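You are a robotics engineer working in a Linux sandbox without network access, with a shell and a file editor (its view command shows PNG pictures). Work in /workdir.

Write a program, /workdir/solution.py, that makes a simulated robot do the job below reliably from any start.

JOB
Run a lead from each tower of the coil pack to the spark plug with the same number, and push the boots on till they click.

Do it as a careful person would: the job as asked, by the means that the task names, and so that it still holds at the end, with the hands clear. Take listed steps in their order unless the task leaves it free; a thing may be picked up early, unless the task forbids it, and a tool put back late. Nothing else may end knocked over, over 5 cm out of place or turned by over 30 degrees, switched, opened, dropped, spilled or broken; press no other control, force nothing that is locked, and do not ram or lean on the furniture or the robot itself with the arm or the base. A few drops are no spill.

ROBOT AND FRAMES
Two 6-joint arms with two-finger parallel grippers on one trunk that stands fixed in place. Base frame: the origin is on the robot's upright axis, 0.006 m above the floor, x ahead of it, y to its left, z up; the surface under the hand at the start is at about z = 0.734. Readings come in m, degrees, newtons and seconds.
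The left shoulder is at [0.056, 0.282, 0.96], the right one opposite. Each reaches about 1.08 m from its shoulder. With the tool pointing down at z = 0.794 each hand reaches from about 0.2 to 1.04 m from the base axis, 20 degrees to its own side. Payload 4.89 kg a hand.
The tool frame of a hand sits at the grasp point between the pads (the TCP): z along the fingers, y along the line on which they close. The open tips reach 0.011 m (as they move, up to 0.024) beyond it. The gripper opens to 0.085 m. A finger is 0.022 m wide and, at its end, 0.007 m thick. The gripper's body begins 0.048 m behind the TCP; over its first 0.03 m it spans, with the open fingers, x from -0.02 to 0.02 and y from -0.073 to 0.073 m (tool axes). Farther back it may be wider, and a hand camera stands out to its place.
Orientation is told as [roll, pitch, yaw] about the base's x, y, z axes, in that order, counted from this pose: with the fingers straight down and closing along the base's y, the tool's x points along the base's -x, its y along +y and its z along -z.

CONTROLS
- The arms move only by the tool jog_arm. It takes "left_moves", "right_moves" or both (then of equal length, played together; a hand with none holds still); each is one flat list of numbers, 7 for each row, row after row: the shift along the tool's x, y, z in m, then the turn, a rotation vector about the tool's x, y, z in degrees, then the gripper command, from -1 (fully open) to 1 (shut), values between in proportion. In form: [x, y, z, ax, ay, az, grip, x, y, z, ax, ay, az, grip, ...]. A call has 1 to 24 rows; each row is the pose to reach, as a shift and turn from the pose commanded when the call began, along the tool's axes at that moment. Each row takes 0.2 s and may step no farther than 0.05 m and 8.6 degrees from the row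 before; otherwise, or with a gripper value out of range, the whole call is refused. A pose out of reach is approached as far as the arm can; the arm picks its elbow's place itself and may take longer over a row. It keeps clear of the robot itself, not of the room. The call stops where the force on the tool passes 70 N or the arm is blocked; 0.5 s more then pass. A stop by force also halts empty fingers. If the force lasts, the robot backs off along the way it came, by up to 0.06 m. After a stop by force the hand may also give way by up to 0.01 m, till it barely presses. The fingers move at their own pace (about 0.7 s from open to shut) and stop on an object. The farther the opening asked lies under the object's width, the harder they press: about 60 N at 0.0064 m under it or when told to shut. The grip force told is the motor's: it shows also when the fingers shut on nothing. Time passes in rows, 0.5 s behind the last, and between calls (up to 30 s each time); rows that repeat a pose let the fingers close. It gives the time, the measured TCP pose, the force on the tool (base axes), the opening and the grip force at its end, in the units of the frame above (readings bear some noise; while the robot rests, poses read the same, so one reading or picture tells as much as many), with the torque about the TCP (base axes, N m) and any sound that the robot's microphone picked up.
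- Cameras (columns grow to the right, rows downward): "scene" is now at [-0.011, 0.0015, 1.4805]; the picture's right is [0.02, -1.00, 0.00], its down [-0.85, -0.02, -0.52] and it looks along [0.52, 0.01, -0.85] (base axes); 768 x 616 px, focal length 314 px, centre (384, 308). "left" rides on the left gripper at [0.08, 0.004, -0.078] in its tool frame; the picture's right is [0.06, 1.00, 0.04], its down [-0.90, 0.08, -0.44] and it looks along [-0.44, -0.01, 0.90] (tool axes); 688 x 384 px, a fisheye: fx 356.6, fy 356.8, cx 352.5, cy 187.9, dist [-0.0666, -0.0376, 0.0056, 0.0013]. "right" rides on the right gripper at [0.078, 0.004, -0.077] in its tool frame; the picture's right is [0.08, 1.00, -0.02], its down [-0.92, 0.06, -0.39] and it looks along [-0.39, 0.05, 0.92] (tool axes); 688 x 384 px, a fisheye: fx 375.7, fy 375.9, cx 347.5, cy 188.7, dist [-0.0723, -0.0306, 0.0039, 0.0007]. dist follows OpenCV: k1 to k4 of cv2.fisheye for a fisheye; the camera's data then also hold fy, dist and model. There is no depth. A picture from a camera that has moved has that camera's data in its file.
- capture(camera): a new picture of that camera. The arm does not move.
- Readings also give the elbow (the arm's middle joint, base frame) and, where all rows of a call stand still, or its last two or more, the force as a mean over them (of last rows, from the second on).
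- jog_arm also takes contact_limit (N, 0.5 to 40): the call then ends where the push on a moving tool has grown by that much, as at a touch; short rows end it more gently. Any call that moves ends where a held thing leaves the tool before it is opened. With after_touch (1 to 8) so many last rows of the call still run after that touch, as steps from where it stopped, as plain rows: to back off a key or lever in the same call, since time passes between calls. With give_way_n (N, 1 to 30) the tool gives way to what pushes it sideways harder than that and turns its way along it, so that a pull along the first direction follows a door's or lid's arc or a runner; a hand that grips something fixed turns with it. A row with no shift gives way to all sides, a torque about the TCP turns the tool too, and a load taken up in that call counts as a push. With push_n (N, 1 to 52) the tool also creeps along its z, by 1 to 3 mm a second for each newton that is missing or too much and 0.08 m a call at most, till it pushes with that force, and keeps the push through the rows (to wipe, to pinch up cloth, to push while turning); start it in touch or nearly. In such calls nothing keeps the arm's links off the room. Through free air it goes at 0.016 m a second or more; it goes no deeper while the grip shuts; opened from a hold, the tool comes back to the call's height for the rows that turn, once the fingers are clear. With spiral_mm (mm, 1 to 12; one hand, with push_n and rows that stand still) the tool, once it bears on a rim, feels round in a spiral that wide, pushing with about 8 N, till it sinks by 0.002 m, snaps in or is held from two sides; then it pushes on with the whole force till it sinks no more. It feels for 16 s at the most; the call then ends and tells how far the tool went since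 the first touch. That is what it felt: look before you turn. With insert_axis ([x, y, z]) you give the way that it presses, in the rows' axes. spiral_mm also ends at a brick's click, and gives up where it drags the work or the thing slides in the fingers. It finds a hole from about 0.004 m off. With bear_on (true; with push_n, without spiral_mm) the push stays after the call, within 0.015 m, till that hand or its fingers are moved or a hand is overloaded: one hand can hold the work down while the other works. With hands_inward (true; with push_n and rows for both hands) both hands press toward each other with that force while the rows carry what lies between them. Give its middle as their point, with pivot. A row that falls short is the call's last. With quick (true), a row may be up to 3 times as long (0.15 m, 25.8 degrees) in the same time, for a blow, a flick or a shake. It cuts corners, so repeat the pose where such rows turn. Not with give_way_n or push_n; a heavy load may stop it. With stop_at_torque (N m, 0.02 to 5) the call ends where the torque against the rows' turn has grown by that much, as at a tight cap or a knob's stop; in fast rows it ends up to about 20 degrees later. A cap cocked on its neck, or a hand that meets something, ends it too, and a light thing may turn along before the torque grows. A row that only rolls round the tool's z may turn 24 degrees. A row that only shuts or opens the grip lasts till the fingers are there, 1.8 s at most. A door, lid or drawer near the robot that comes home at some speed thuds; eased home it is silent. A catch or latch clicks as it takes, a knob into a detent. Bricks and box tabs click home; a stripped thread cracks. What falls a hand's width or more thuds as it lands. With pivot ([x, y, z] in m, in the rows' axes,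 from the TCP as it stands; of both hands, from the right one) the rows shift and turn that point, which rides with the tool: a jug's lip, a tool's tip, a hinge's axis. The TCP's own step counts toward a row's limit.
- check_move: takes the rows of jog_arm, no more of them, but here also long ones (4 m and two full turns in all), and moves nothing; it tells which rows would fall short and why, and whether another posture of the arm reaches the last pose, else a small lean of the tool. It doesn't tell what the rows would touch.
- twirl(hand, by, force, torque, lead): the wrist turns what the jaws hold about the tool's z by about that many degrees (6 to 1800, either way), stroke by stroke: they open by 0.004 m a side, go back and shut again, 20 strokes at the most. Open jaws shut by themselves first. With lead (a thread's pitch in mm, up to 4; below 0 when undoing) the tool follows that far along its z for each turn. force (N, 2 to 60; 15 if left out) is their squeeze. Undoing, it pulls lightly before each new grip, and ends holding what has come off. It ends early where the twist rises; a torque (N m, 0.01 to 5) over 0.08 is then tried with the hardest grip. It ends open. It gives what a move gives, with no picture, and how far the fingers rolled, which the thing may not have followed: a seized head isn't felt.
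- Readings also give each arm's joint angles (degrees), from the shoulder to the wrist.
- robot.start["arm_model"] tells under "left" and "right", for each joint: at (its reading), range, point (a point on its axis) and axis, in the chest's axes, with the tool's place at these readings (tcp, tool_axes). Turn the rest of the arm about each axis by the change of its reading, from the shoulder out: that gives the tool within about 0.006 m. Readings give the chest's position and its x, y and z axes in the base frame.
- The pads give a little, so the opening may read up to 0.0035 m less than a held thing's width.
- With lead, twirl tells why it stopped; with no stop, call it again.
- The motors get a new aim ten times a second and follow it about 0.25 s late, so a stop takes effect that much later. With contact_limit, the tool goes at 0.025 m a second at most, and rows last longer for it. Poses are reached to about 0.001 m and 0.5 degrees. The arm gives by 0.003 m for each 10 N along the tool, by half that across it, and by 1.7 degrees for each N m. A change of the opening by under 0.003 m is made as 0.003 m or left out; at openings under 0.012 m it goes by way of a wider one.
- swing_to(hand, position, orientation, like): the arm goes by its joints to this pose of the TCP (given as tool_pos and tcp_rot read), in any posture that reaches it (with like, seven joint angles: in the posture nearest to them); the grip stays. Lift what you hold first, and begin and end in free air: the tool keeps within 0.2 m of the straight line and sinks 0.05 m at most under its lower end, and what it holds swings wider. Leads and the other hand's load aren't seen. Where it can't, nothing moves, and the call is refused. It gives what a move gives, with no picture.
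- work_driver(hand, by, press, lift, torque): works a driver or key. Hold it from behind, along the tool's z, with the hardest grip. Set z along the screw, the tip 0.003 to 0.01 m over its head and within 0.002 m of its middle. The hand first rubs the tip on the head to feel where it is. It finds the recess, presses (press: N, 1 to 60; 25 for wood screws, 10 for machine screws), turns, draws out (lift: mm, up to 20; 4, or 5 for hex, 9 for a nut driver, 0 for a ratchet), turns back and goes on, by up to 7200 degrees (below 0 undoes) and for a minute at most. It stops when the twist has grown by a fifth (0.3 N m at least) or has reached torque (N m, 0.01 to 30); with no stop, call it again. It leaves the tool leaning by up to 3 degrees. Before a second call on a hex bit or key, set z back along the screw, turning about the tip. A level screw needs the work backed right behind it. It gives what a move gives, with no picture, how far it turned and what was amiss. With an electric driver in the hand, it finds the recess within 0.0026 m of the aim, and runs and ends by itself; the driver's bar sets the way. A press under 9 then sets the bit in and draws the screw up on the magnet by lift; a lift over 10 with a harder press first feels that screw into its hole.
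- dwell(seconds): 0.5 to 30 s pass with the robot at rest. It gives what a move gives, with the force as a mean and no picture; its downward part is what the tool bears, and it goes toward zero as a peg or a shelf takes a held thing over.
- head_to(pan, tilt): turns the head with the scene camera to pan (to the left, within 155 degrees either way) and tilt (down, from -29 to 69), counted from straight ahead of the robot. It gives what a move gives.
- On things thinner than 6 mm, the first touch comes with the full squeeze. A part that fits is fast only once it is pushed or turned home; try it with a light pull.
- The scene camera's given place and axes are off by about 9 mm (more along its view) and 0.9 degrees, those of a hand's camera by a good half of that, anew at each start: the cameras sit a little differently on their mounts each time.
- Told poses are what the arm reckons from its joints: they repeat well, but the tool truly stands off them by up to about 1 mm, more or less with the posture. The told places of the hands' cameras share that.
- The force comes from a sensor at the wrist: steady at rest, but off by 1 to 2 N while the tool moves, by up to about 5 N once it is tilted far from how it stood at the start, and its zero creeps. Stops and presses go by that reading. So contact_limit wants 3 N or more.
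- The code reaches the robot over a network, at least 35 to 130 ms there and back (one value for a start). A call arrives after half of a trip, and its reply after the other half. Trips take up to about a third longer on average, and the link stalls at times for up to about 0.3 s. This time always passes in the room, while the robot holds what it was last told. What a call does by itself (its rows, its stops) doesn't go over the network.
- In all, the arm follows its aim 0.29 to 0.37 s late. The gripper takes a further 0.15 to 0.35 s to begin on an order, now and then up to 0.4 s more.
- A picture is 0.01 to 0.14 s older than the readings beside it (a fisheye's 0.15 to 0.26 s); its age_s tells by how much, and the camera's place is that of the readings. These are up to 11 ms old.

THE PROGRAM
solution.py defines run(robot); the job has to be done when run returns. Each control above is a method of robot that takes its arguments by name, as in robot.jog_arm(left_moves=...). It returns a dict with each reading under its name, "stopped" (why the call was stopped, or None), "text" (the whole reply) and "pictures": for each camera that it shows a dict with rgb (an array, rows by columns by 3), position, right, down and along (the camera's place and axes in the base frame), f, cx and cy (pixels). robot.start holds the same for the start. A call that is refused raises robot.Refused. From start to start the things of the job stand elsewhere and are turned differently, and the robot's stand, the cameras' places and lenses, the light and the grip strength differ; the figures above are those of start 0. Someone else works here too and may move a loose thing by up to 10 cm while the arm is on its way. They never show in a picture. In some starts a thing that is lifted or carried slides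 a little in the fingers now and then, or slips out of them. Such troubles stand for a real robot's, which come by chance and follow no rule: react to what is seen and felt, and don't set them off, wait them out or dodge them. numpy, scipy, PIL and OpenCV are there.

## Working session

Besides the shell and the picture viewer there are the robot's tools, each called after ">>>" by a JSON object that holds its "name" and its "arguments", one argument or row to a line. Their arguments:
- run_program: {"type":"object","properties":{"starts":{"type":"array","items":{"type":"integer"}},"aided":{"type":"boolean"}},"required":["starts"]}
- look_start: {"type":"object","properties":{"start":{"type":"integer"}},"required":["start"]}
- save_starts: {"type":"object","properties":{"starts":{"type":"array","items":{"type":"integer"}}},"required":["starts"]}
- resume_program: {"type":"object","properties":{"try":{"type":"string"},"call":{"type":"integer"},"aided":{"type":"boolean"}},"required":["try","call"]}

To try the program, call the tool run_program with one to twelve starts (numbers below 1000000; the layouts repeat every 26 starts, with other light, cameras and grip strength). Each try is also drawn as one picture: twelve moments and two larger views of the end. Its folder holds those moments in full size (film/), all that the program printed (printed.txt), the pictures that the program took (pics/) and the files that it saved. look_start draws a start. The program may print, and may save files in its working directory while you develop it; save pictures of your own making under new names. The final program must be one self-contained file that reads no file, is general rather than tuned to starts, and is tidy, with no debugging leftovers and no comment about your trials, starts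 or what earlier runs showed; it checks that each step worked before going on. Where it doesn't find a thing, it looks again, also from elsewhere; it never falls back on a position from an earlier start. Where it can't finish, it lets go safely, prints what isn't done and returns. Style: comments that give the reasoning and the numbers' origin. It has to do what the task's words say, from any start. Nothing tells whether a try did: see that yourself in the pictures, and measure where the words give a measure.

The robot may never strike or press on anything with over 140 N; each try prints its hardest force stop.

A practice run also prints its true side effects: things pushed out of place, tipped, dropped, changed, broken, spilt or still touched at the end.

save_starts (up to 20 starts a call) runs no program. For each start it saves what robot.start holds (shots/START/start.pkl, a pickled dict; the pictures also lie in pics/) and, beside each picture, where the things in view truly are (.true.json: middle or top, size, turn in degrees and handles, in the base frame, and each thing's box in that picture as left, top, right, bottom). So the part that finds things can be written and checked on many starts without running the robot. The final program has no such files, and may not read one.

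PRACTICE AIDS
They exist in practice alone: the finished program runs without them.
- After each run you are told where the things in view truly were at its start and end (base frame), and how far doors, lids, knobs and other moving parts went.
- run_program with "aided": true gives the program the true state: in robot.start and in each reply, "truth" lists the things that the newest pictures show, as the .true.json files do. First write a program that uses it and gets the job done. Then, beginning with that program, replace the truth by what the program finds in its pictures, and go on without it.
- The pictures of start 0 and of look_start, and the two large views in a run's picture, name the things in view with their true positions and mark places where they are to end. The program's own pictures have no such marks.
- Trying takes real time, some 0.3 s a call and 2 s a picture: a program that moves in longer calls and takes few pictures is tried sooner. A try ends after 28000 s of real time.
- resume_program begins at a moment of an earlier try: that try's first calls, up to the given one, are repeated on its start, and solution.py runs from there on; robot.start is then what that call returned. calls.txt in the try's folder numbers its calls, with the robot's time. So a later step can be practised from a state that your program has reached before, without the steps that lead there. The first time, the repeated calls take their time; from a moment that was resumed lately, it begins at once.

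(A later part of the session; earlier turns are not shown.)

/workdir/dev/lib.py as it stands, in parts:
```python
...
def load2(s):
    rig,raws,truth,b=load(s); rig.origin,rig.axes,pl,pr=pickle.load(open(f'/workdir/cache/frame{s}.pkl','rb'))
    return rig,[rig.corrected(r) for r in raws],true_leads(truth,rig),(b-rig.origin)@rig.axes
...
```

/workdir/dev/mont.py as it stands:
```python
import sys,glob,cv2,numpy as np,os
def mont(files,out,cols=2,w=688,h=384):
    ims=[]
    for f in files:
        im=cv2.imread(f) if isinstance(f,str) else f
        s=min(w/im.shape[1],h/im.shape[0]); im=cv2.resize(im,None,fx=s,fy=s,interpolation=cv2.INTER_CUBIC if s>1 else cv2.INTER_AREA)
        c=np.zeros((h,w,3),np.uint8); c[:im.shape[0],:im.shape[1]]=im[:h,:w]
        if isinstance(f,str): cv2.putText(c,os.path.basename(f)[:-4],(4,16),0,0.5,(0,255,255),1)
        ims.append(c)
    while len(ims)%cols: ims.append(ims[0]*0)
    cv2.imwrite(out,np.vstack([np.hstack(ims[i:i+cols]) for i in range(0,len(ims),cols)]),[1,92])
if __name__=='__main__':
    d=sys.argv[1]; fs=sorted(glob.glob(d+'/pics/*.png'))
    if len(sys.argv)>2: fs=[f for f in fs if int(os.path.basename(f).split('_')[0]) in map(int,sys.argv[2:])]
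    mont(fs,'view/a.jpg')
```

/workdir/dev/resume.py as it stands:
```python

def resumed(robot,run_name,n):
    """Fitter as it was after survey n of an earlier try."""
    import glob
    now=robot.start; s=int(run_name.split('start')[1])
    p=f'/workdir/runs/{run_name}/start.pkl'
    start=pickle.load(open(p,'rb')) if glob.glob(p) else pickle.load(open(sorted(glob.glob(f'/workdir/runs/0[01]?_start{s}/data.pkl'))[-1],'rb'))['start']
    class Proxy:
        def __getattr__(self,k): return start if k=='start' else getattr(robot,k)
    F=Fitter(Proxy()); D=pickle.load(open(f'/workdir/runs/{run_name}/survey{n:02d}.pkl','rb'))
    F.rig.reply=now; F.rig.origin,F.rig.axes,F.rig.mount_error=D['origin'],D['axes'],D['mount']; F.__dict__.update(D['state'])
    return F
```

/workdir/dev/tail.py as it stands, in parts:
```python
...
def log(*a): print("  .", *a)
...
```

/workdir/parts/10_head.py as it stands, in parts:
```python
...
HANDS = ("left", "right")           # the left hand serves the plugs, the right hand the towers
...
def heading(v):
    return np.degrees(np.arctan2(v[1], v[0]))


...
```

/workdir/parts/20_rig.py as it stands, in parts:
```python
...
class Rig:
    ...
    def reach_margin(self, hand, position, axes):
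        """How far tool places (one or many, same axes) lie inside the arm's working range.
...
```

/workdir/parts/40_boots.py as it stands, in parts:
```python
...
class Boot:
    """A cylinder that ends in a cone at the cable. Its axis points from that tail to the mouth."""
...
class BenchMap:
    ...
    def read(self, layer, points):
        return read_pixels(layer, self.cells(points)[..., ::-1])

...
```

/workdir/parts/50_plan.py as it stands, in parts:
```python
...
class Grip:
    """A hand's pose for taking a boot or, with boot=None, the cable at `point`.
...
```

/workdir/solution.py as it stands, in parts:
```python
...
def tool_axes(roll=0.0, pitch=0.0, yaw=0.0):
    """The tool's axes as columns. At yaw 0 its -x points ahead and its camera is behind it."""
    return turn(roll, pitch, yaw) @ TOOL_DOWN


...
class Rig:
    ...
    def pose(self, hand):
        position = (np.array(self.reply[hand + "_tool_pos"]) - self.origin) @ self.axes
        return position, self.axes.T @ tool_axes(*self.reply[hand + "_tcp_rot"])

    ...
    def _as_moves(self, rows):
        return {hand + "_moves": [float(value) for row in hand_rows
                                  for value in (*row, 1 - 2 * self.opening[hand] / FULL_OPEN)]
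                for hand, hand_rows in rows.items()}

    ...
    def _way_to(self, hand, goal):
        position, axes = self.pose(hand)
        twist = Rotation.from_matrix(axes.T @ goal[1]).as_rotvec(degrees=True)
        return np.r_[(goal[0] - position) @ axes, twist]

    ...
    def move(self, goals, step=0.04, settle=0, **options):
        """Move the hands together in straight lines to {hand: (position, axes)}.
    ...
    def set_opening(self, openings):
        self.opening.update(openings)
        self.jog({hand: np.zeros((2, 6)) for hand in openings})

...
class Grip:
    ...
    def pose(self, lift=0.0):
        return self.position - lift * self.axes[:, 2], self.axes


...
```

View /workdir/view/a.jpg

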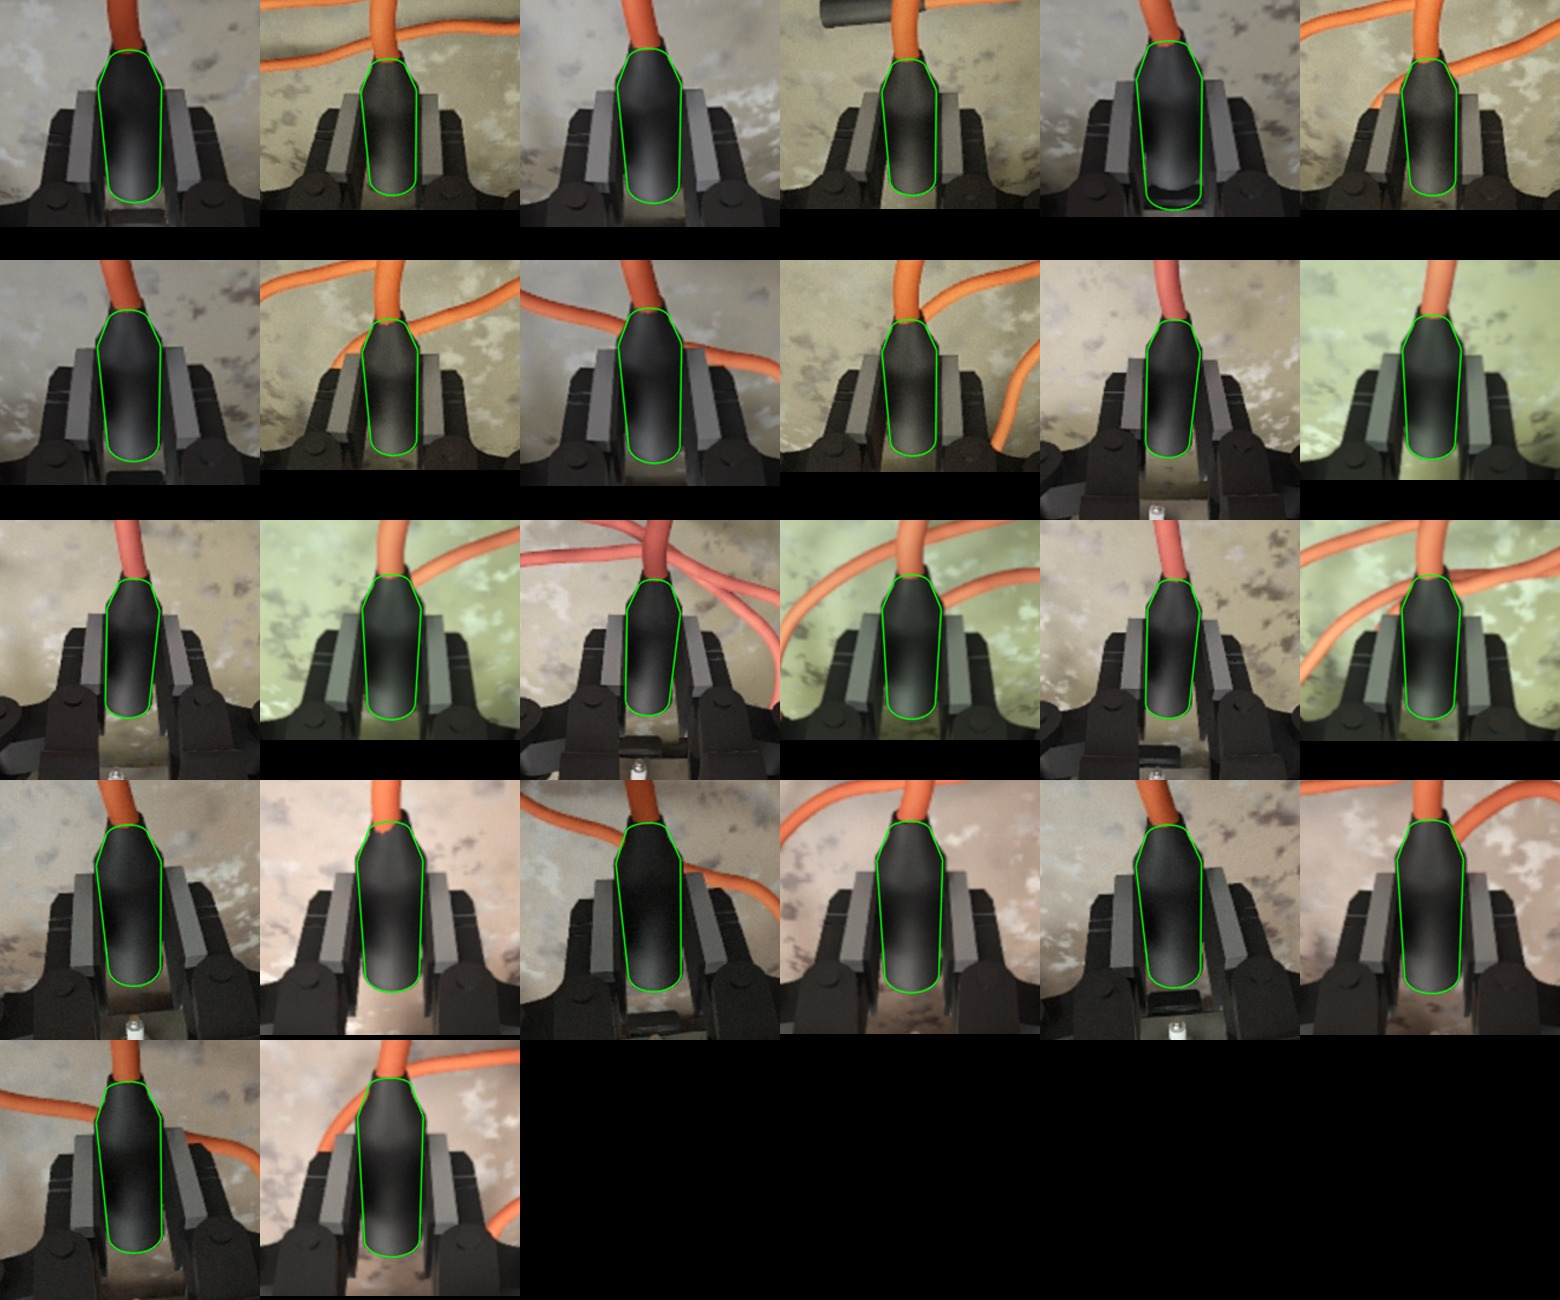

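```bash
cd /workdir && python3 dev/t10.py -v 0 9 18 19 2>&1 | cut -c1-200 | tail -50; cat > dev/t16.py <<'EOF'
exec(open('/workdir/dev/lib.py').read())
np.set_printoptions(precision=3,legacy='1.25')
for s in range(26):
    rig,cams,L,b=load2(s); edges=np.percentile(b,1,axis=0)[:2]-.012
    o=f"{s:2d} o={rig.origin[:2]} yaw={heading(rig.axes[:,0]):.0f} edge={edges[0]:.3f} "
    for l in L:
        for hand,(c,a) in zip(HANDS,l):
            g=Grip(hand,c,heading(a),boot=Boot(c,a)); m=rig.reach_margin(hand,np.array([g.position,g.position+.1*Z]),g.axes).min()
            if m<.004 or c[0]<edges[0]+.025: o+=f" {hand[0]}({c[0]:.3f},{c[1]:.2f}) m={m:.3f}"
    print(o)
EOF
python3 dev/t16.py
```

```text
  . moves [(0.231, 0, 1), (0.16, 0, 1), (0.139, 3, 1)]
  . ready [(2, 0), (1, 0), (3, 0)] waiting []
  . ready [(1, 0), (2, 0)] waiting []
  . ready [(1, 0)] waiting []
  . ready [] waiting []
  . moves [(0.127, 0, 1), (0.054, 0, 1)]
  . ready [(0, 0)] waiting []
  . ready [] waiting []
  . moves []
9 6 [] d2 P2 d1 d3 F2 F1 F3 d0 F0 
  . ready [] waiting [0, 2, 3]
  . moves [(0.074, 0, 1), (0.201, 1, 1), (0.077, 2, 1), (0.052, 3, 1)]
  . ready [(3, 0)] waiting [0, 2, 3]
  . moves [(0.0, 3, 2), (0.053, 0, 1), (0.209, 1, 1), (0.058, 2, 1)]
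  . ready [(3, 0)] waiting [0, 2]
  . moves [(0.053, 0, 1), (0.207, 1, 1), (0.058, 2, 1)]
  . ready [(0, 0), (3, 0)] waiting [2]
  . moves [(0.014, 0, 2), (0.147, 1, 1), (0.058, 2, 1)]
  . ready [(0, 0), (3, 0)] waiting [2]
  . moves [(0.147, 1, 1), (0.058, 2, 1)]
  . ready [(0, 0), (3, 0), (2, 0)] waiting [2]
  . ready [(0, 0), (2, 0)] waiting []
  . ready [(1, 0)] waiting []
  . ready [] waiting []
  . moves [(0.039, 0, 1)]
  . ready [(0, 0)] waiting []
  . ready [] waiting []
  . moves []
18 6 [] d3 P3 d0 P0 d2 F2 F0 F3 d1 F1 
  . ready [] waiting [0, 1, 2, 3]
  . moves [(0.17, 0, 1), (0.059, 1, 1), (0.107, 1, 1), (0.086, 2, 1), (0.065, 2, 1), (0.106, 3, 1)]
  . ready [(1, 0)] waiting [0, 1, 2, 3]
  . moves [(0.242, 0, 1), (0.095, 2, 1), (0.11, 2, 1), (0.106, 3, 1)]
  . ready [(1, 0), (2, 0)] waiting [0, 1, 2, 3]
  . moves [(0.042, 1, 2), (0.041, 2, 2), (0.267, 0, 1), (0.153, 3, 1)]
  . ready [(1, 0), (2, 0)] waiting [0, 1, 3]
  . moves [(0.006, 1, 2), (0.223, 0, 1), (0.11, 3, 1)]
  . ready [(1, 0), (2, 0)] waiting [0, 3]
  . moves [(0.175, 0, 1), (0.053, 3, 1)]
  . ready [(3, 0), (2, 0), (1, 1)] waiting [0]
  . moves [(0.001, 2, 2), (0.041, 0, 1)]
  . ready [(3, 0), (2, 0), (1, 1)] waiting [0]
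  . moves [(0.042, 0, 1)]
  . ready [(3, 0), (0, 0), (2, 0), (1, 1)] waiting []
  . ready [(1, 0), (0, 0), (2, 0)] waiting []
  . ready [(0, 0), (1, 0)] waiting []
  . ready [(0, 0)] waiting []
  . ready [] waiting []
  . moves []
19 10 [(0, 3)] d1 d2 P2 P1 d3 P2 d0 F3 F1 F0 F2 
 0 o=[0.532 0.088] yaw=-1 edge=-0.316  l(-0.291,0.07) m=-0.003 r(-0.246,-0.44) m=-0.064 l(-0.259,0.25) m=-0.063
 1 o=[0.653 0.069] yaw=-11 edge=-0.315 
 2 o=[0.676 0.038] yaw=-1 edge=-0.321 
 3 o=[0.685 0.099] yaw=14 edge=-0.325  r(-0.308,-0.40) m=0.144
 4 o=[0.685 0.05 ] yaw=-8 edge=-0.326 
 5 o=[ 0.6   -0.115] yaw=-11 edge=-0.327  r(-0.253,-0.31) m=-0.056
 6 o=[0.592 0.13 ] yaw=1 edge=-0.323 
 7 o=[0.684 0.104] yaw=11 edge=-0.323 
 8 o=[0.631 0.104] yaw=9 edge=-0.319 
 9 o=[0.547 0.174] yaw=2 edge=-0.315  l(-0.306,0.26) m=-0.105
10 o=[0.645 0.235] yaw=11 edge=-0.328 
11 o=[0.703 0.085] yaw=8 edge=-0.311  l(-0.291,0.13) m=0.078 r(-0.313,-0.38) m=0.118
12 o=[0.654 0.039] yaw=-8 edge=-0.324 
13 o=[0.681 0.013] yaw=-7 edge=-0.318 
14 o=[0.869 0.067] yaw=-4 edge=-0.323 
15 o=[0.777 0.081] yaw=9 edge=-0.325 
16 o=[0.649 0.108] yaw=7 edge=-0.323  r(-0.304,-0.27) m=0.111
17 o=[0.802 0.074] yaw=1 edge=-0.326 
18 o=[ 0.651 -0.082] yaw=-7 edge=-0.326 
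19 o=[0.647 0.103] yaw=6 edge=-0.317 
20 o=[0.681 0.093] yaw=11 edge=-0.327 
21 o=[0.68  0.064] yaw=-13 edge=-0.317  r(-0.303,-0.40) m=-0.005
22 o=[0.597 0.176] yaw=4 edge=-0.324  l(-0.250,0.28) m=-0.018
23 o=[0.625 0.03 ] yaw=-11 edge=-0.320  l(-0.306,0.11) m=0.081 r(-0.246,-0.41) m=-0.031
24 o=[0.553 0.103] yaw=-3 edge=-0.327  r(-0.264,-0.36) m=-0.015
25 o=[0.743 0.089] yaw=33 edge=-0.328 
```

View /workdir/view/a.jpg

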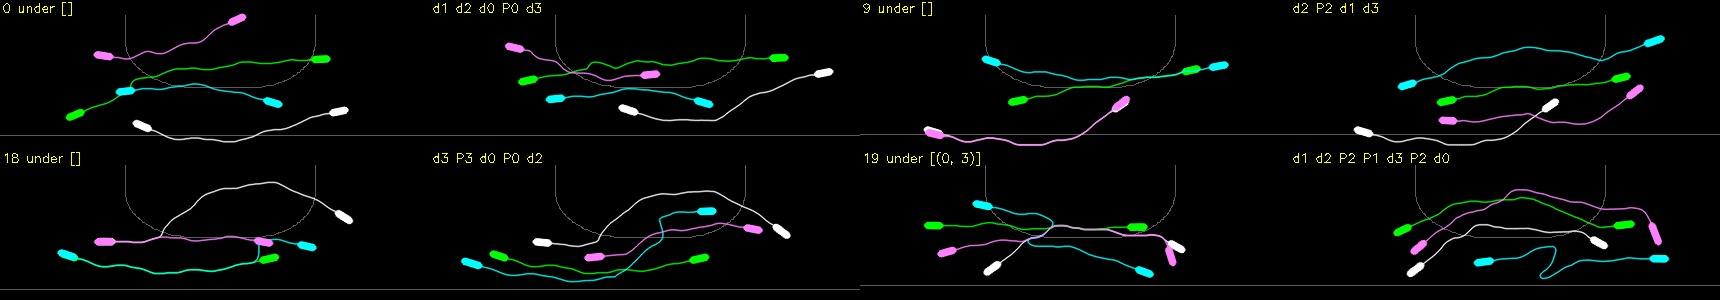

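```bash
cd /workdir && grep -l "cache/M" dev/*.py; cat dev/t8.py | head -30; du -sh cache runs
```

```text
dev/t10.py
dev/t9.py
exec(open('/workdir/dev/lib.py').read())
for s in (0,4,5,7,11,13,14,18,22,24):
    rig,cams,L,b=load2(s); clear={h:rig.clear_view(h,FULL_OPEN) for h in HANDS}
    M=BenchMap(cams[12:],clear); m=(M.cable>.3).astype(np.uint8); g=M.grid
    on=(g[...,0]>-.31)&(g[...,0]<-.07)&(g[...,1]>-.7)&(g[...,1]<.35)
    core=(cv2.erode(m,np.ones((3,3)))>0)&on; far=(cv2.dilate(m,np.ones((11,11)))==0)&on&(M.grey[4]>-.3)
    out=[]
    for c in cams[12:]:
        lc=log_colours(c.rgb,.8); A=[]
        for P in ((g+M.height[...,None]*Z)[core],g[far][::5]):
            px=c.project(P); A.append(read_pixels(lc,px)[read_pixels(clear[c.name],px)>.99])
        if len(A[0])<100: continue
        med=np.median(A[1],0); r=[]
        for w in (0,.3,.5):
            v=np.array([1,w-1,-w]); r+=[np.percentile((A[0]-med)@v,25),np.percentile((A[1]-med)@v,99.5)]
        out.append(r)
    out=np.array(out); print(s,np.percentile(out[:,::2],10,axis=0).round(2),np.percentile(out[:,1::2],80,axis=0).round(2))
def cover(rig,views,op):
    clear={h:rig.clear_view(h,op) for h in HANDS}; G=level_grid(np.array([-.03,-.1,-.17,-.24,-.31]),np.arange(.38,-.76,-.06),0.); an=[]
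    for v in views:
        for h in v:
            p,R=rig.viewing_pose(h,*v[h]); c=copy.copy(rig.mount(h)); c.pos=p+R@c.pos; c.axes=R@c.axes
            an.append(np.where(c.sample(clear[h],G)>.99,(G[...,0]-c.pos[0])/c.pos[2],np.nan))
    an=np.array(an); print(np.isfinite(an).sum(0)); print((np.nan_to_num(np.nanmax(an,0)-np.nanmin(an,0))*10).astype(int))
import warnings; warnings.simplefilter('ignore')
xs=(-.06,-.20,-.33,-.13,-.27)
for s in (14,):
    rig,cams,L,b=load2(s)
    cover(rig,[{'left':((xs[k%5],.32-.055*k,.33),5,90),'right':((xs[(k+4)%5],-.175-.055*k,.33),5,-90)} for k in range(9)],FULL_OPEN)
    cover(rig,[{h:((x,-.17+SIDE[h]*(.28+dy),.33),t,0) for h in HANDS} for x,t,dy in ((-.07,-8,.04),(-.13,2,-.05),(-.19,10,.08),(-.25,18,-.06),(-.31,25,.06),(-.37,32,-.03))],FULL_OPEN)
238M	cache
3.7G	runs
```

```bash
cd /workdir && cat dev/t9.py; df -h /workdir | tail -1
```

```text
exec(open('/workdir/dev/lib.py').read())
ims=[]
for s in map(int,sys.argv[1:]):
    rig,cams,L,b=load2(s); clear={h:rig.clear_view(h,FULL_OPEN) for h in HANDS}
    M=BenchMap(cams[12:],clear); B=M.find_boots(); t=time.time(); _,F=find_leads(M,B,[],lambda a,b:False)
    out=[]
    for l in F:
        ids=[[k for k,T in enumerate(L) for e in T if norm((e[0]-q.centre)[:2])<.01][:1] if q else None for q in l.boots.values()]
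        out.append(('ok' if ids[0]==ids[1] else str(ids))+' '+' '.join(map(str,getattr(l,'info',[round(l.length,3)]))))
    print(s,len(B),round(time.time()-t,1),' | '.join(out))
    del M.flats,M.grey,M.cameras; pickle.dump((M.__dict__,[(q.centre,q.axis,q.size) for q in B]),open(f'cache/M{s}.pkl','wb'))
/dev/vda        252G  5.6G   76G   7% /
```

```bash
cd /workdir && (python3 dev/t9.py $(seq 0 12) > /tmp/a.txt & python3 dev/t9.py $(seq 13 25) > /tmp/b.txt; wait); cat /tmp/a.txt /tmp/b.txt; (python3 dev/t10.py $(seq 0 13) > /tmp/a.txt & python3 dev/t10.py -b $(seq 14 25) > /tmp/b.txt; wait); cat /tmp/a.txt /tmp/b.txt
```

```text
0 8 0.3 ok 0.327 0.0 2.3 | ok 0.489 0.0 1.1 | ok 0.487 0.0 1.0 | ok 0.489 0.0 1.0
1 8 0.3 ok 0.487 0.0 1.0 | ok 0.488 0.0 1.0 | ok 0.488 0.0 1.0 | ok 0.33 0.0 2.0
2 8 0.4 ok 0.33 0.0 1.9 | ok 0.489 0.0 1.0 | ok 0.488 0.0 0.9 | ok 0.487 0.0 1.1
3 8 0.3 ok 0.33 0.0 1.7 | ok 0.487 0.0 1.2 | ok 0.489 0.0 1.4 | ok 0.488 0.0 1.2
4 8 0.3 ok 0.49 0.0 1.1 | ok 0.328 0.0 1.6 | ok 0.488 0.0 1.1 | ok 0.489 0.0 1.7
5 8 0.4 ok 0.33 0.0 1.9 | ok 0.487 0.0 1.9 | ok 0.489 0.0 0.9 | ok 0.49 0.0 1.1
6 8 0.4 ok 0.483 0.0 2.0 | ok 0.331 0.0 1.8 | ok 0.486 0.0 0.5 | ok 0.487 0.0 1.1
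7 8 0.3 ok 0.332 0.0 2.2 | ok 0.488 0.0 1.0 | ok 0.489 0.0 1.1 | ok 0.489 0.0 1.0
8 8 0.3 ok 0.33 0.0 1.5 | ok 0.493 0.0 1.7 | ok 0.494 0.0 1.7 | ok 0.491 0.0 1.4
9 7 0.3 ok 0.481 0.02 1.5 | ok 0.488 0.0 1.2 | ok 0.487 0.0 1.0 | [None, [3]] 0.324
10 8 0.4 ok 0.324 0.0 0.8 | ok 0.49 0.0 1.2 | ok 0.487 0.0 1.0 | ok 0.489 0.0 1.3
11 8 0.4 ok 0.487 0.0 1.0 | ok 0.489 0.0 1.2 | ok 0.488 0.0 2.1 | ok 0.329 0.0 1.6
12 8 0.4 ok 0.485 0.0 1.4 | ok 0.489 0.0 1.1 | ok 0.492 0.0 1.3 | ok 0.331 0.0 1.5
13 8 0.3 ok 0.488 0.0 1.0 | ok 0.488 0.0 1.0 | ok 0.332 0.0 2.1 | ok 0.489 0.0 1.2
14 7 0.4 ok 0.489 0.0 1.1 | ok 0.489 0.0 1.2 | ok 0.489 0.0 1.3 | [None, [3]] 0.327
15 8 0.4 ok 0.489 0.0 1.1 | ok 0.489 0.0 1.1 | ok 0.33 0.0 2.7 | ok 0.489 0.0 1.2
16 8 0.4 ok 0.329 0.0 2.0 | ok 0.49 0.0 1.1 | ok 0.488 0.0 1.0 | ok 0.488 0.0 1.6
17 8 0.4 ok 0.328 0.0 1.7 | ok 0.486 0.0 1.0 | ok 0.488 0.0 0.8 | ok 0.488 0.0 1.1
18 8 0.5 ok 0.335 0.0 0.8 | ok 0.489 0.0 1.1 | ok 0.489 0.0 1.1 | ok 0.49 0.0 1.1
19 8 0.4 ok 0.491 0.0 1.3 | ok 0.489 0.0 1.1 | ok 0.325 0.0 2.2 | ok 0.486 0.0 2.3
20 8 0.4 ok 0.489 0.0 1.2 | ok 0.333 0.0 1.3 | ok 0.49 0.0 1.2 | ok 0.489 0.0 1.1
21 8 0.5 ok 0.489 0.0 1.1 | ok 0.332 0.0 2.1 | ok 0.489 0.0 1.0 | ok 0.489 0.0 1.2
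22 8 0.4 ok 0.332 0.0 2.2 | ok 0.489 0.0 1.1 | ok 0.489 0.0 1.3 | ok 0.49 0.0 1.2
23 8 0.4 ok 0.489 0.0 1.2 | ok 0.489 0.0 1.1 | ok 0.474 0.0 3.8 | ok 0.331 0.0 2.9
24 8 0.5 ok 0.333 0.0 2.1 | ok 0.489 0.0 1.1 | ok 0.489 0.0 1.5 | ok 0.491 0.0 1.1
25 8 0.4 ok 0.49 0.0 1.1 | ok 0.491 0.0 1.3 | ok 0.489 0.0 1.1 | ok 0.334 0.0 1.4
0 7 [] d1 P1 d2 d3 d0 F0 F3 F1 F2 
1 7 [] P2 P3 P1 d3 P3 d0 F0 F3 F2 F1 
2 3 [(1, 2)] P3 d0 F0 F3 F2 F1 
3 4 [] P2 P1 d0 F0 F3 F1 F2 
4 6 [(0, 3)] d2 P3 P2 d1 F1 F2 F0 F3 
5 6 [(2, 0)] P3 d1 d0 P0 d2 F2 F3 F0 F1 
6 8 [(0, 3), (3, 2)] P1 d3 d0 P0 d2 F2 F3 F0 F1 
7 4 [(0, 1), (2, 1)] P3 d1 P0 F2 d0 F0 F1 F3 
8 8 [] P1 P2 d3 P3 d0 F0 F3 F2 F1 
9 8 [(2, 1)] P1 d3 P3 d1 P2 P1 d0 F0 F1 F2 F3 
10 8 [] P1 P3 d2 P2 d0 F0 F2 F1 F3 
11 6 [(0, 3)] P2 P1 d3 P3 d0 F0 F1 d3 F3 F2 
12 9 [(1, 0), (1, 3)] d0 P2 P0 d3 P3 d1 F1 F3 F0 F2 
13 6 [] P1 P3 d2 P2 d0 F0 F2 F3 F1 
14 3 [] P1 d3 F3 F0 F1 F2 
15 2 [] P1 d2 F2 F0 F1 F3 
16 5 [(1, 3)] P3 P1 P2 d0 F0 F2 F3 F1 
17 7 [] d1 d2 P2 d0 F0 F1 F2 F3 
18 9 [] P3 P2 F2 F3 F1 STUCK
19 2 [(1, 2), (2, 0), (2, 3), (3, 0), (3, 2)] d3 P0 F2 F0 F3 F1 
20 3 [] P2 P1 d0 F0 F1 F2 F3 
21 8 [] P3 d2 d1 P1 d0 F0 F3 F1 F2 
22 3 [(2, 0)] P0 d2 F2 F0 F3 d1 F1 
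23 1 [(0, 3)] P3 F2 F0 F3 d1 F1 
24 6 [] P0 P3 d2 P2 d1 F1 F2 F3 F0 
25 3 [] P1 P2 P3 F0 F3 F1 F2 
```

View /workdir/view/a.jpg

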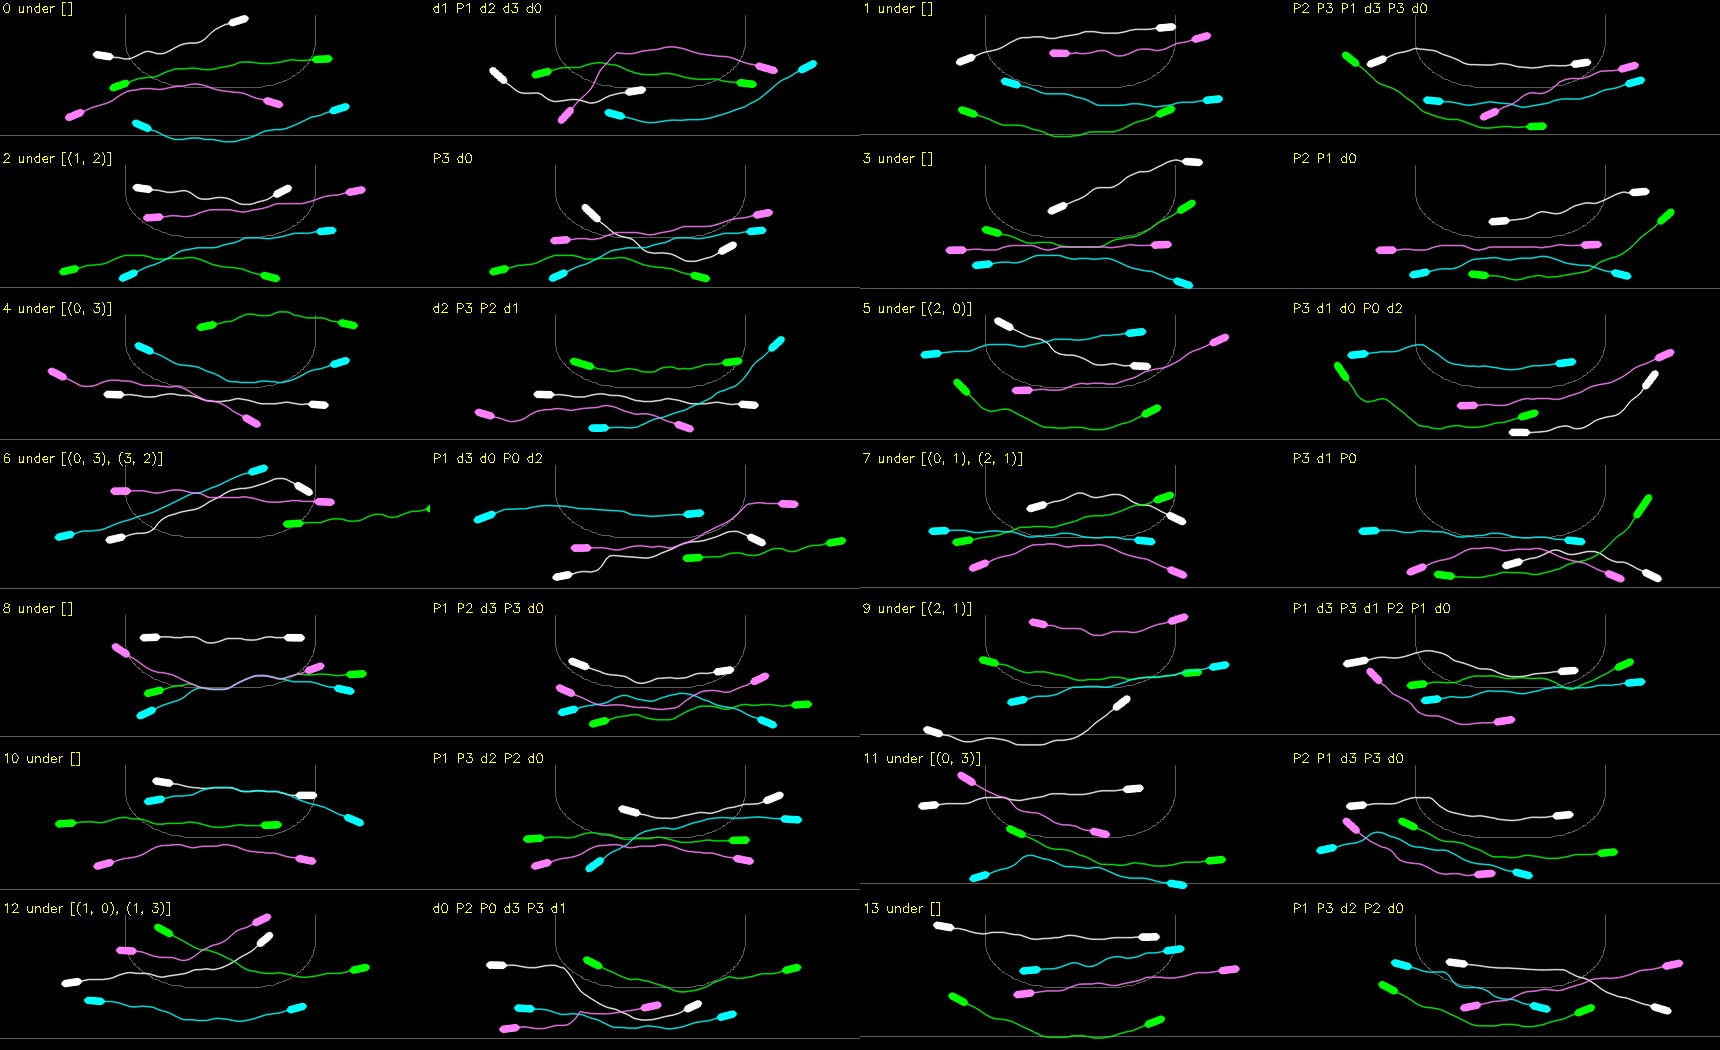

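View /workdir/view/b.jpg

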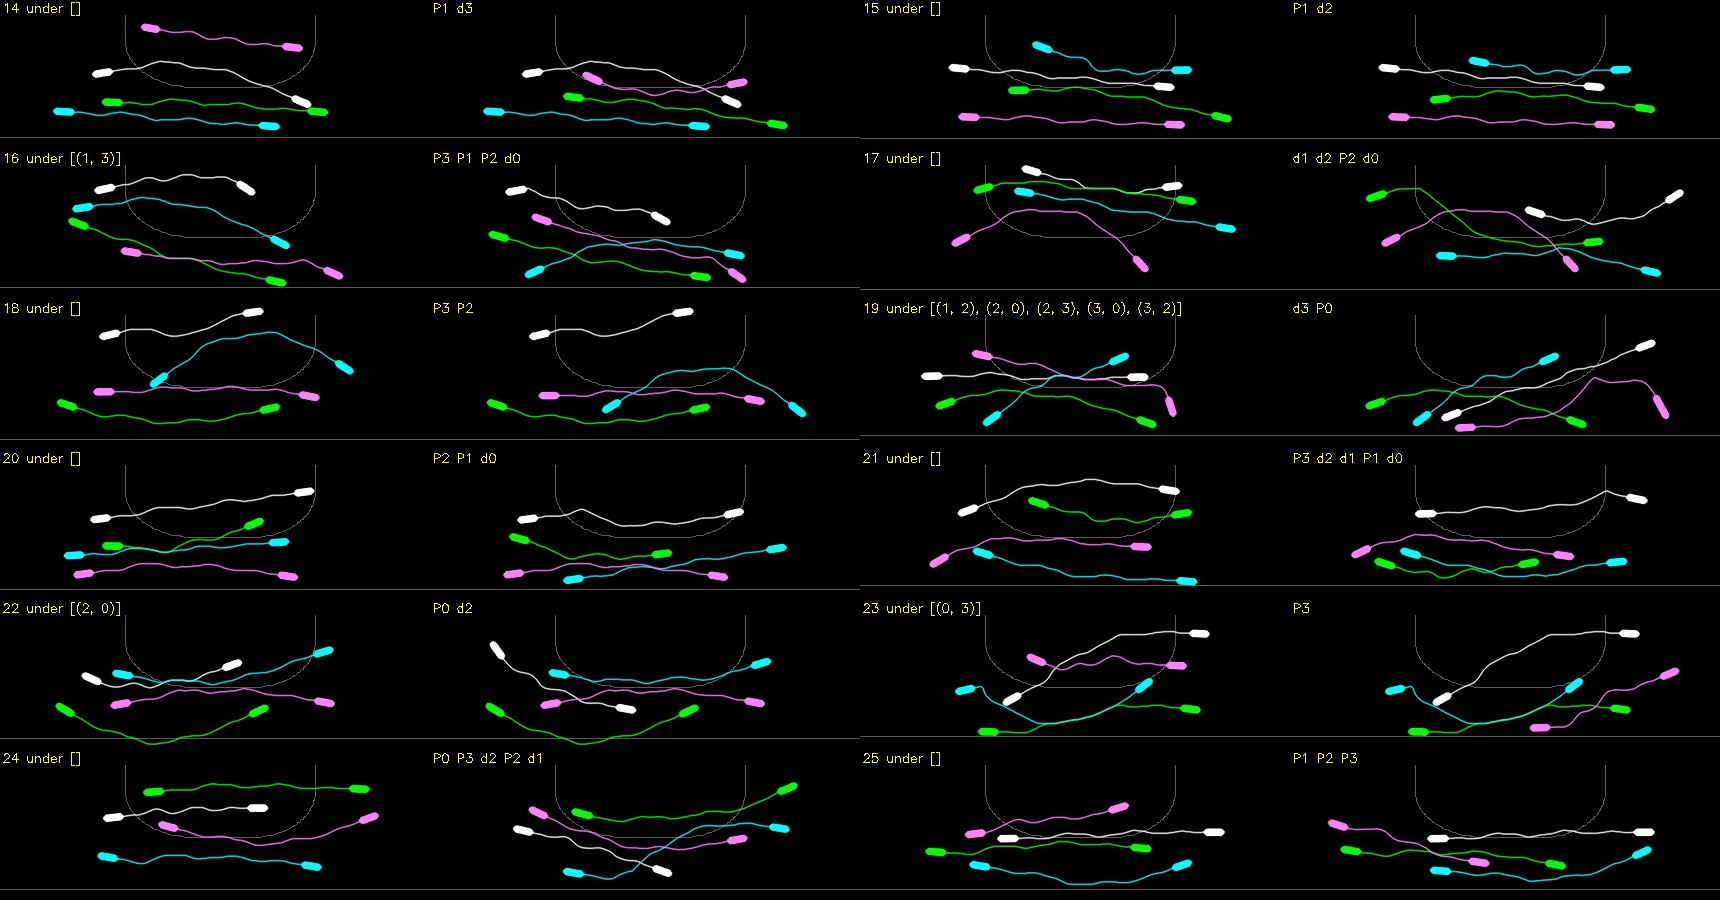

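```bash
cd /workdir && ls runs/015_start9/film runs/015_start9/pics | head -30; python3 -c "
import sys;sys.path.insert(0,'dev')
from mont import mont
import glob
f=sorted(glob.glob('runs/015_start9/film/*.png'));p=sorted(glob.glob('runs/015_start9/pics/*scene.png'))
mont([f[0],p[0]],'view/a.jpg',2,768,616)"; cat dev/x.py
```

```text
runs/015_start9/film:
00_0s.png
01_20s.png
02_78s.png
03_109s.png
04_220s.png
05_305s.png
06_427s.png
07_531s.png
08_733s.png
09_904s.png
10_1175s.png
11_1242s.png

runs/015_start9/pics:
000_left.json
000_left.png
000_right.json
000_right.png
000_scene.json
000_scene.png
002_scene.json
002_scene.png
004_left.json
004_left.png
005_right.json
005_right.png
008_left.json
008_left.png
009_right.json

def run(robot):
    F=resumed(robot,'015_start9',4); rig=F.rig; rig.opening['right']=0
    rig.opening['left']=.028; rig.set_opening({'left':.028})
    for xb in (0,.01,.02):
      for lean in (0,8,16,24,-16):
        b=Boot([-0.306+xb,0.256,0.011],turn(yaw=72)[:,0]); g=Grip('left',b.centre,72,lean,b)
        r=robot.check_move(**rig._as_moves({'left':[rig._way_to('left',g.pose(.1)),rig._way_to('left',g.pose())]}))
        log(xb,lean,(rig.origin+rig.axes@g.position).round(3),rig.reach_margin('left',g.position+.2*Z,g.axes).round(3),[l[:130] for l in r['text'].split('\n') if not l.startswith(('left','right','chest','head','time','stops so'))])
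    robot.head_to(pan=10,tilt=60); rig.rest()
    def pic():
        o=robot.capture(camera='scene'); log([((np.array(x['centre'])-rig.origin)@rig.axes).round(3).tolist() for x in o['truth'] if x['name']=='lead boot'][:2])
    p,R=rig.pose('right'); pic()
    rig.move({'right':(np.r_[p[:2],.1],R)},.005); pic()
    rig.move({'right':(np.array([-.2,-.2,.2]),tool_axes(yaw=-60))},.01); pic()
    rig.move({'right':(np.array([-.18,-.2,.33]),tool_axes(yaw=-60))},.01); pic()
    rig.move({'right':(np.array([-.18,-.2,.42]),tool_axes(yaw=-60))},.01); rig.rest(2); pic()
    rig.move({'right':(np.array([-.18,-.3,.04]),tool_axes(yaw=-60))},.01); pic()
```

View /workdir/view/a.jpg

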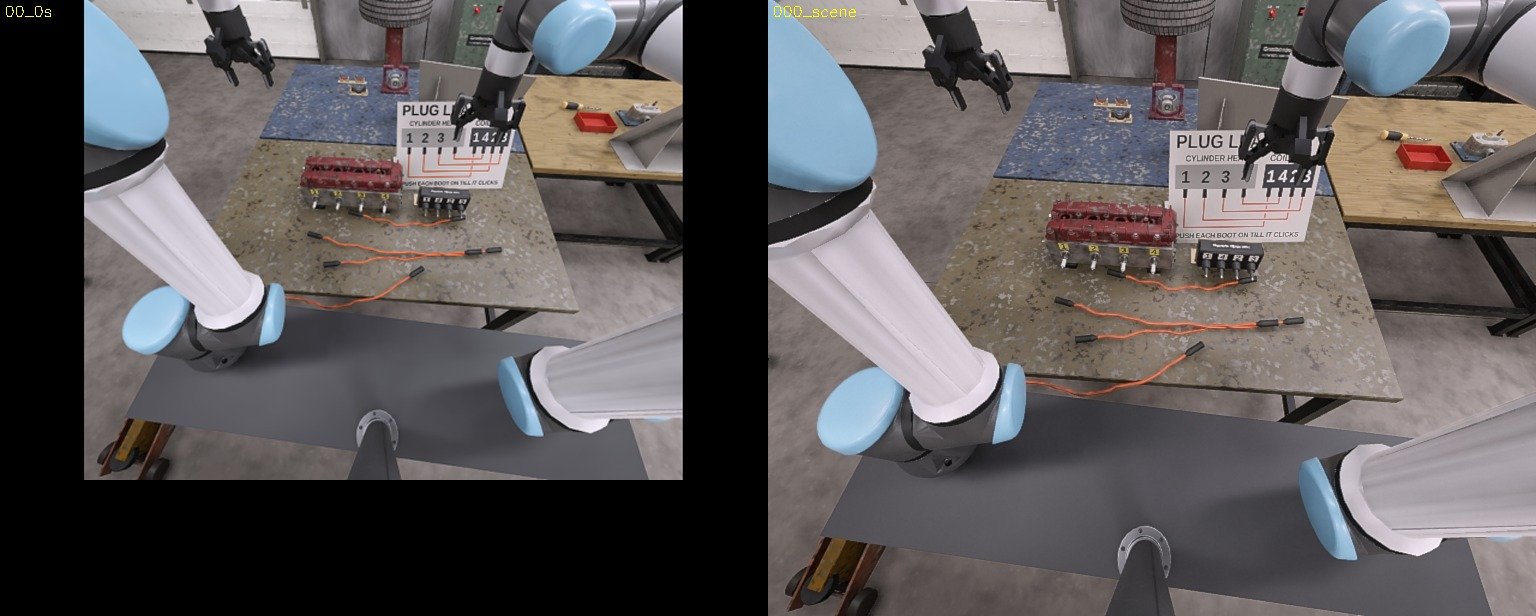

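```bash
cd /workdir && cat > dev/x.py <<'EOF'

def run(robot):
    rig=Rig(robot); rig.opening['left']=.028
    rig.move({'left':(np.array([.35,.0,.9]),tool_axes(yaw=90)),'right':(np.array([.45,-.5,1.1]),tool_axes())})
    def ok(p,R):
        r=robot.check_move(**rig._as_moves({'left':[rig._way_to('left',(p+.08*X,R)),rig._way_to('left',(p,R))]}))
        t=[l for l in r['text'].split('\n') if not l.startswith(('left_','right_','chest','head','time','stops so'))]
        return t
    print(ok(np.array([.3,0,.76]),tool_axes(yaw=90)))
    for z in (.755,.77,.80,.83):
      for yaw,lean,pitch in ((90,0,0),(90,12,0),(90,24,0),(70,0,0),(110,0,0),(135,0,0),(45,0,0),(90,0,25),(90,0,-25)):
        if z>.76 and (yaw!=90 or pitch): continue
        print(z,yaw,lean,pitch,ok(np.array([.18,-.05,z]),tool_axes(lean,pitch,yaw)))
EOF
cat parts/*.py dev/tail.py dev/x.py > solution.py; grep -n "" runs/015_start19/calls.txt | sed -n 40,62p | cut -c1-120
```

```text
40:40 35.6 s capture
41:41 35.7 s capture
42:42 54.7 s jog_arm
43:43 56.6 s jog_arm
44:44 56.6 s capture
45:45 59.8 s jog_arm
46:46 61.3 s jog_arm
47:47 63.0 s jog_arm
48:48 64.5 s jog_arm
49:49 65.4 s jog_arm
50:50 70.9 s jog_arm
51:51 76.0 s jog_arm
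52:52 77.5 s jog_arm
53:53 78.9 s jog_arm
54:54 81.0 s jog_arm
55:55 82.1 s jog_arm
56:56 85.2 s jog_arm
57:57 87.3 s jog_arm
58:58 87.4 s capture
59:59 87.5 s capture
60:60 89.2 s jog_arm
61:61 89.3 s capture
62:62 89.4 s capture
```

>>> {"name": "run_program", "arguments": {
  "starts": [14],
  "aided": true
}}

```text
start 14: the program ran to its end; ended at 6 s after 20 calls; force stops 0; side effects: none; picture: runs/018_start14/film.png
truly, at the start (base frame, m): plug lead middle [0.599, 0.097, 0.745]; lead boot middle [0.633, 0.361, 0.75], turned 172.0 degrees; lead boot middle [0.565, -0.168, 0.75], turned -5.0 degrees; plug lead middle [0.628, -0.033, 0.745]; lead boot middle [0.65, 0.232, 0.75], turned 174.0 degrees; lead boot middle [0.595, -0.297, 0.75], turned 171.0 degrees; plug lead middle [0.712, -0.008, 0.745]; lead boot middle [0.73, 0.253, 0.75], turned -175.0 degrees; lead boot middle [0.625, -0.257, 0.75], turned -27.0 degrees; plug lead middle [0.802, -0.058, 0.745]; lead boot middle [0.837, 0.126, 0.75], turned -3.0 degrees; lead boot middle [0.768, -0.241, 0.75], turned 10.0 degrees
truly, at the end (base frame, m): plug lead middle [0.599, 0.097, 0.745]; lead boot middle [0.633, 0.361, 0.75], turned 172.0 degrees; lead boot middle [0.565, -0.168, 0.75], turned -5.0 degrees; plug lead middle [0.628, -0.033, 0.745]; lead boot middle [0.65, 0.232, 0.75], turned 174.0 degrees; lead boot middle [0.595, -0.297, 0.75], turned 171.0 degrees; plug lead middle [0.712, -0.008, 0.745]; lead boot middle [0.73, 0.253, 0.75], turned -175.0 degrees; lead boot middle [0.625, -0.257, 0.75], turned -27.0 degrees; plug lead middle [0.802, -0.058, 0.745]; lead boot middle [0.837, 0.126, 0.75], turned -3.0 degrees; lead boot middle [0.768, -0.241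, 0.75], turned 10.0 degrees
 reaches the last pose from here)"]
0.755 90 24 0 ["left hand would fall short: row 2 (row 2: the arm would meet the robot's body; short by 0.015 m and 0.0 degrees; no clear posture reaches the last pose from here)"]
0.755 70 0 0 ["left hand would fall short: row 2 (row 2: the arm would meet the robot's body; short by 0.039 m and 0.0 degrees; no clear posture reaches the last pose from here)"]
0.755 110 0 0 ["left hand would fall short: row 2 (row 2: the arm would meet the robot's body; short by 0.039 m and 0.0 degrees; no clear posture reaches the last pose from here)"]
0.755 135 0 0 ['left hand would fall short: row 1, 2 (row 1: joint 6 at its end (1 is at the shoulder); short by 0.034 m and 8.0 degrees; no clear posture reaches the last pose from here)']
0.755 45 0 0 ["left hand would fall short: row 2 (row 2: the arm would meet the robot's body; short by 0.03 m and 0.0 degrees; no clear posture reaches the last pose from here)"]
0.755 90 0 25 ["left hand would fall short: row 2 (row 2: the arm would meet the robot's body; short by 0.043 m and 0.0 degrees; no clear posture reaches the last pose from here)"]
0.755 90 0 -25 ["left hand would fall short: row 2 (row 2: the arm would meet the robot's body; short by 0.043 m and 0.0 degrees; no clear posture reaches the last pose from here)"]
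0.77 90 0 0 ["left hand would fall short: row 2 (row 2: the arm would meet the robot's body; short by 0.031 m and 0.0 degrees; no clear posture reaches the last pose from here)"]
0.77 90 12 0 ["left hand would fall short: row 2 (row 2: the arm would meet the robot's body; short by 0.02 m and 0.0 degrees; no clear posture reaches the last pose from here)"]
0.77 90 24 0 ["left hand would fall short: row 2 (row 2: the arm would meet the robot's body; short by 0.015 m and 0.0 degrees; no clear posture reaches the last pose from here)"]
0.8 90 0 0 ["left hand would fall short: row 2 (row 2: the arm would meet the robot's body; short by 0.011 m and 0.0 degrees; no clear posture reaches the last pose from here)"]
0.8 90 12 0 ["left hand would fall short: row 2 (row 2: the arm would meet the robot's body; short by 0.014 m and 0.0 degrees; no clear posture reaches the last pose from here)"]
0.8 90 24 0 ["left hand would fall short: row 2 (row 2: the arm would meet the robot's body; short by 0.015 m and 0.0 degrees; no clear posture reaches the last pose from here)"]
0.83 90 0 0 ['every row is in reach']
0.83 90 12 0 ['every row is in reach']
0.83 90 24 0 ['every row is in reach']
```

```bash
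cd /workdir && head -3 runs/018_start14/printed.txt | cut -c1-150; cat > dev/x.py <<'EOF'

def run(robot):
    F=resumed(robot,'015_start19',0); rig=F.rig; rig.opening['left']=0
    def pic():
        o=robot.capture(camera='scene'); robot.capture(camera='left'); log([((np.array(x['centre'])-rig.origin)@rig.axes).round(3).tolist() for x in o['truth'] if x['name']=='lead boot'])
    pic(); rig.set_opening({'left':.028}); pic()
    p,R=rig.pose('left')
    rig.move({'left':(p-.095*R[:,2],R)},.015); pic()
    rig.move({'left':(p-.17*R[:,2],R)},.04); pic()
    print(' '*2500+'.')
EOF
cat parts/*.py dev/tail.py dev/resume.py dev/x.py > solution.py
```

```text
['every row is in reach']
0.755 90 0 0 ["left hand would fall short: row 2 (row 2: the arm would meet the robot's body; short by 0.038 m and 0.0 degrees; no clear posture reach
0.755 90 12 0 ["left hand would fall short: row 2 (row 2: the arm would meet the robot's body; short by 0.025 m and 0.0 degrees; no clear posture reac
```

>>> {"name": "resume_program", "arguments": {
  "try": "015_start19",
  "call": 52,
  "aided": true
}}

```text
start 19: the program ran to its end; ended at 83 s after 11 calls; force stops 0; side effects: wj lead2 a was dropped, not set down; picture: runs/019_start19/film.png
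truly, at the start (base frame, m): plug lead middle [0.431, 0.041, 0.753]; lead boot middle [0.397, 0.301, 0.757], turned -156.0 degrees; lead boot middle [0.398, -0.221, 0.757], turned -15.0 degrees; plug lead middle [0.502, -0.046, 0.755]; lead boot middle [0.531, 0.217, 0.758], turned -166.0 degrees; lead boot middle [0.448, -0.284, 0.757], turned -67.0 degrees; plug lead middle [0.488, 0.078, 0.757]; lead boot middle [0.464, 0.344, 0.757], turned -174.0 degrees; lead boot middle [0.513, -0.187, 0.758], turned -20.0 degrees; plug lead middle [0.476, 0.029, 0.756]; lead boot middle [0.37, 0.177, 0.758], turned 38.0 degrees; lead boot middle [0.554, -0.134, 0.757], turned -151.0 degrees
truly, at the end (base frame, m): plug lead middle [0.431, 0.041, 0.753]; lead boot middle [0.397, 0.301, 0.757], turned -155.0 degrees; lead boot middle [0.398, -0.221, 0.757], turned -15.0 degrees; plug lead middle [0.472, -0.112, 0.76]; lead boot middle [0.371, 0.119, 0.761], turned 22.0 degrees; lead boot middle [0.438, -0.338, 0.757], turned 105.0 degrees; plug lead middle [0.467, 0.071, 0.756]; lead boot middle [0.465, 0.338, 0.757], turned -3.0 degrees; lead boot middle [0.519, -0.186, 0.758], turned -147.0 degrees; plug lead middle [0.457, 0.016, 0.758]; lead boot middle [0.369, 0.175, 0.757], turned 31.0 degrees; lead boot middle [0.525, -0.151, 0.759], turned -139.0 degrees; lead chart middle [0.917, -0.267, 0.874], turned -81.0 degrees
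                                                                                                                                                                                                                                                                                                                                                                                                                                                                                                                                                                                                                                                                                                                                                                                                                                                                                                                                                                                                                                                                                                                                                                                                                                                                                                                                                                                                                                                                                                                                                                                                                                                                                                                                                                                                                                                                                                                                                                                                                                                                                                                                                                                                                                                                                                                                                                                                                                                                                                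                                                                                                  .
```

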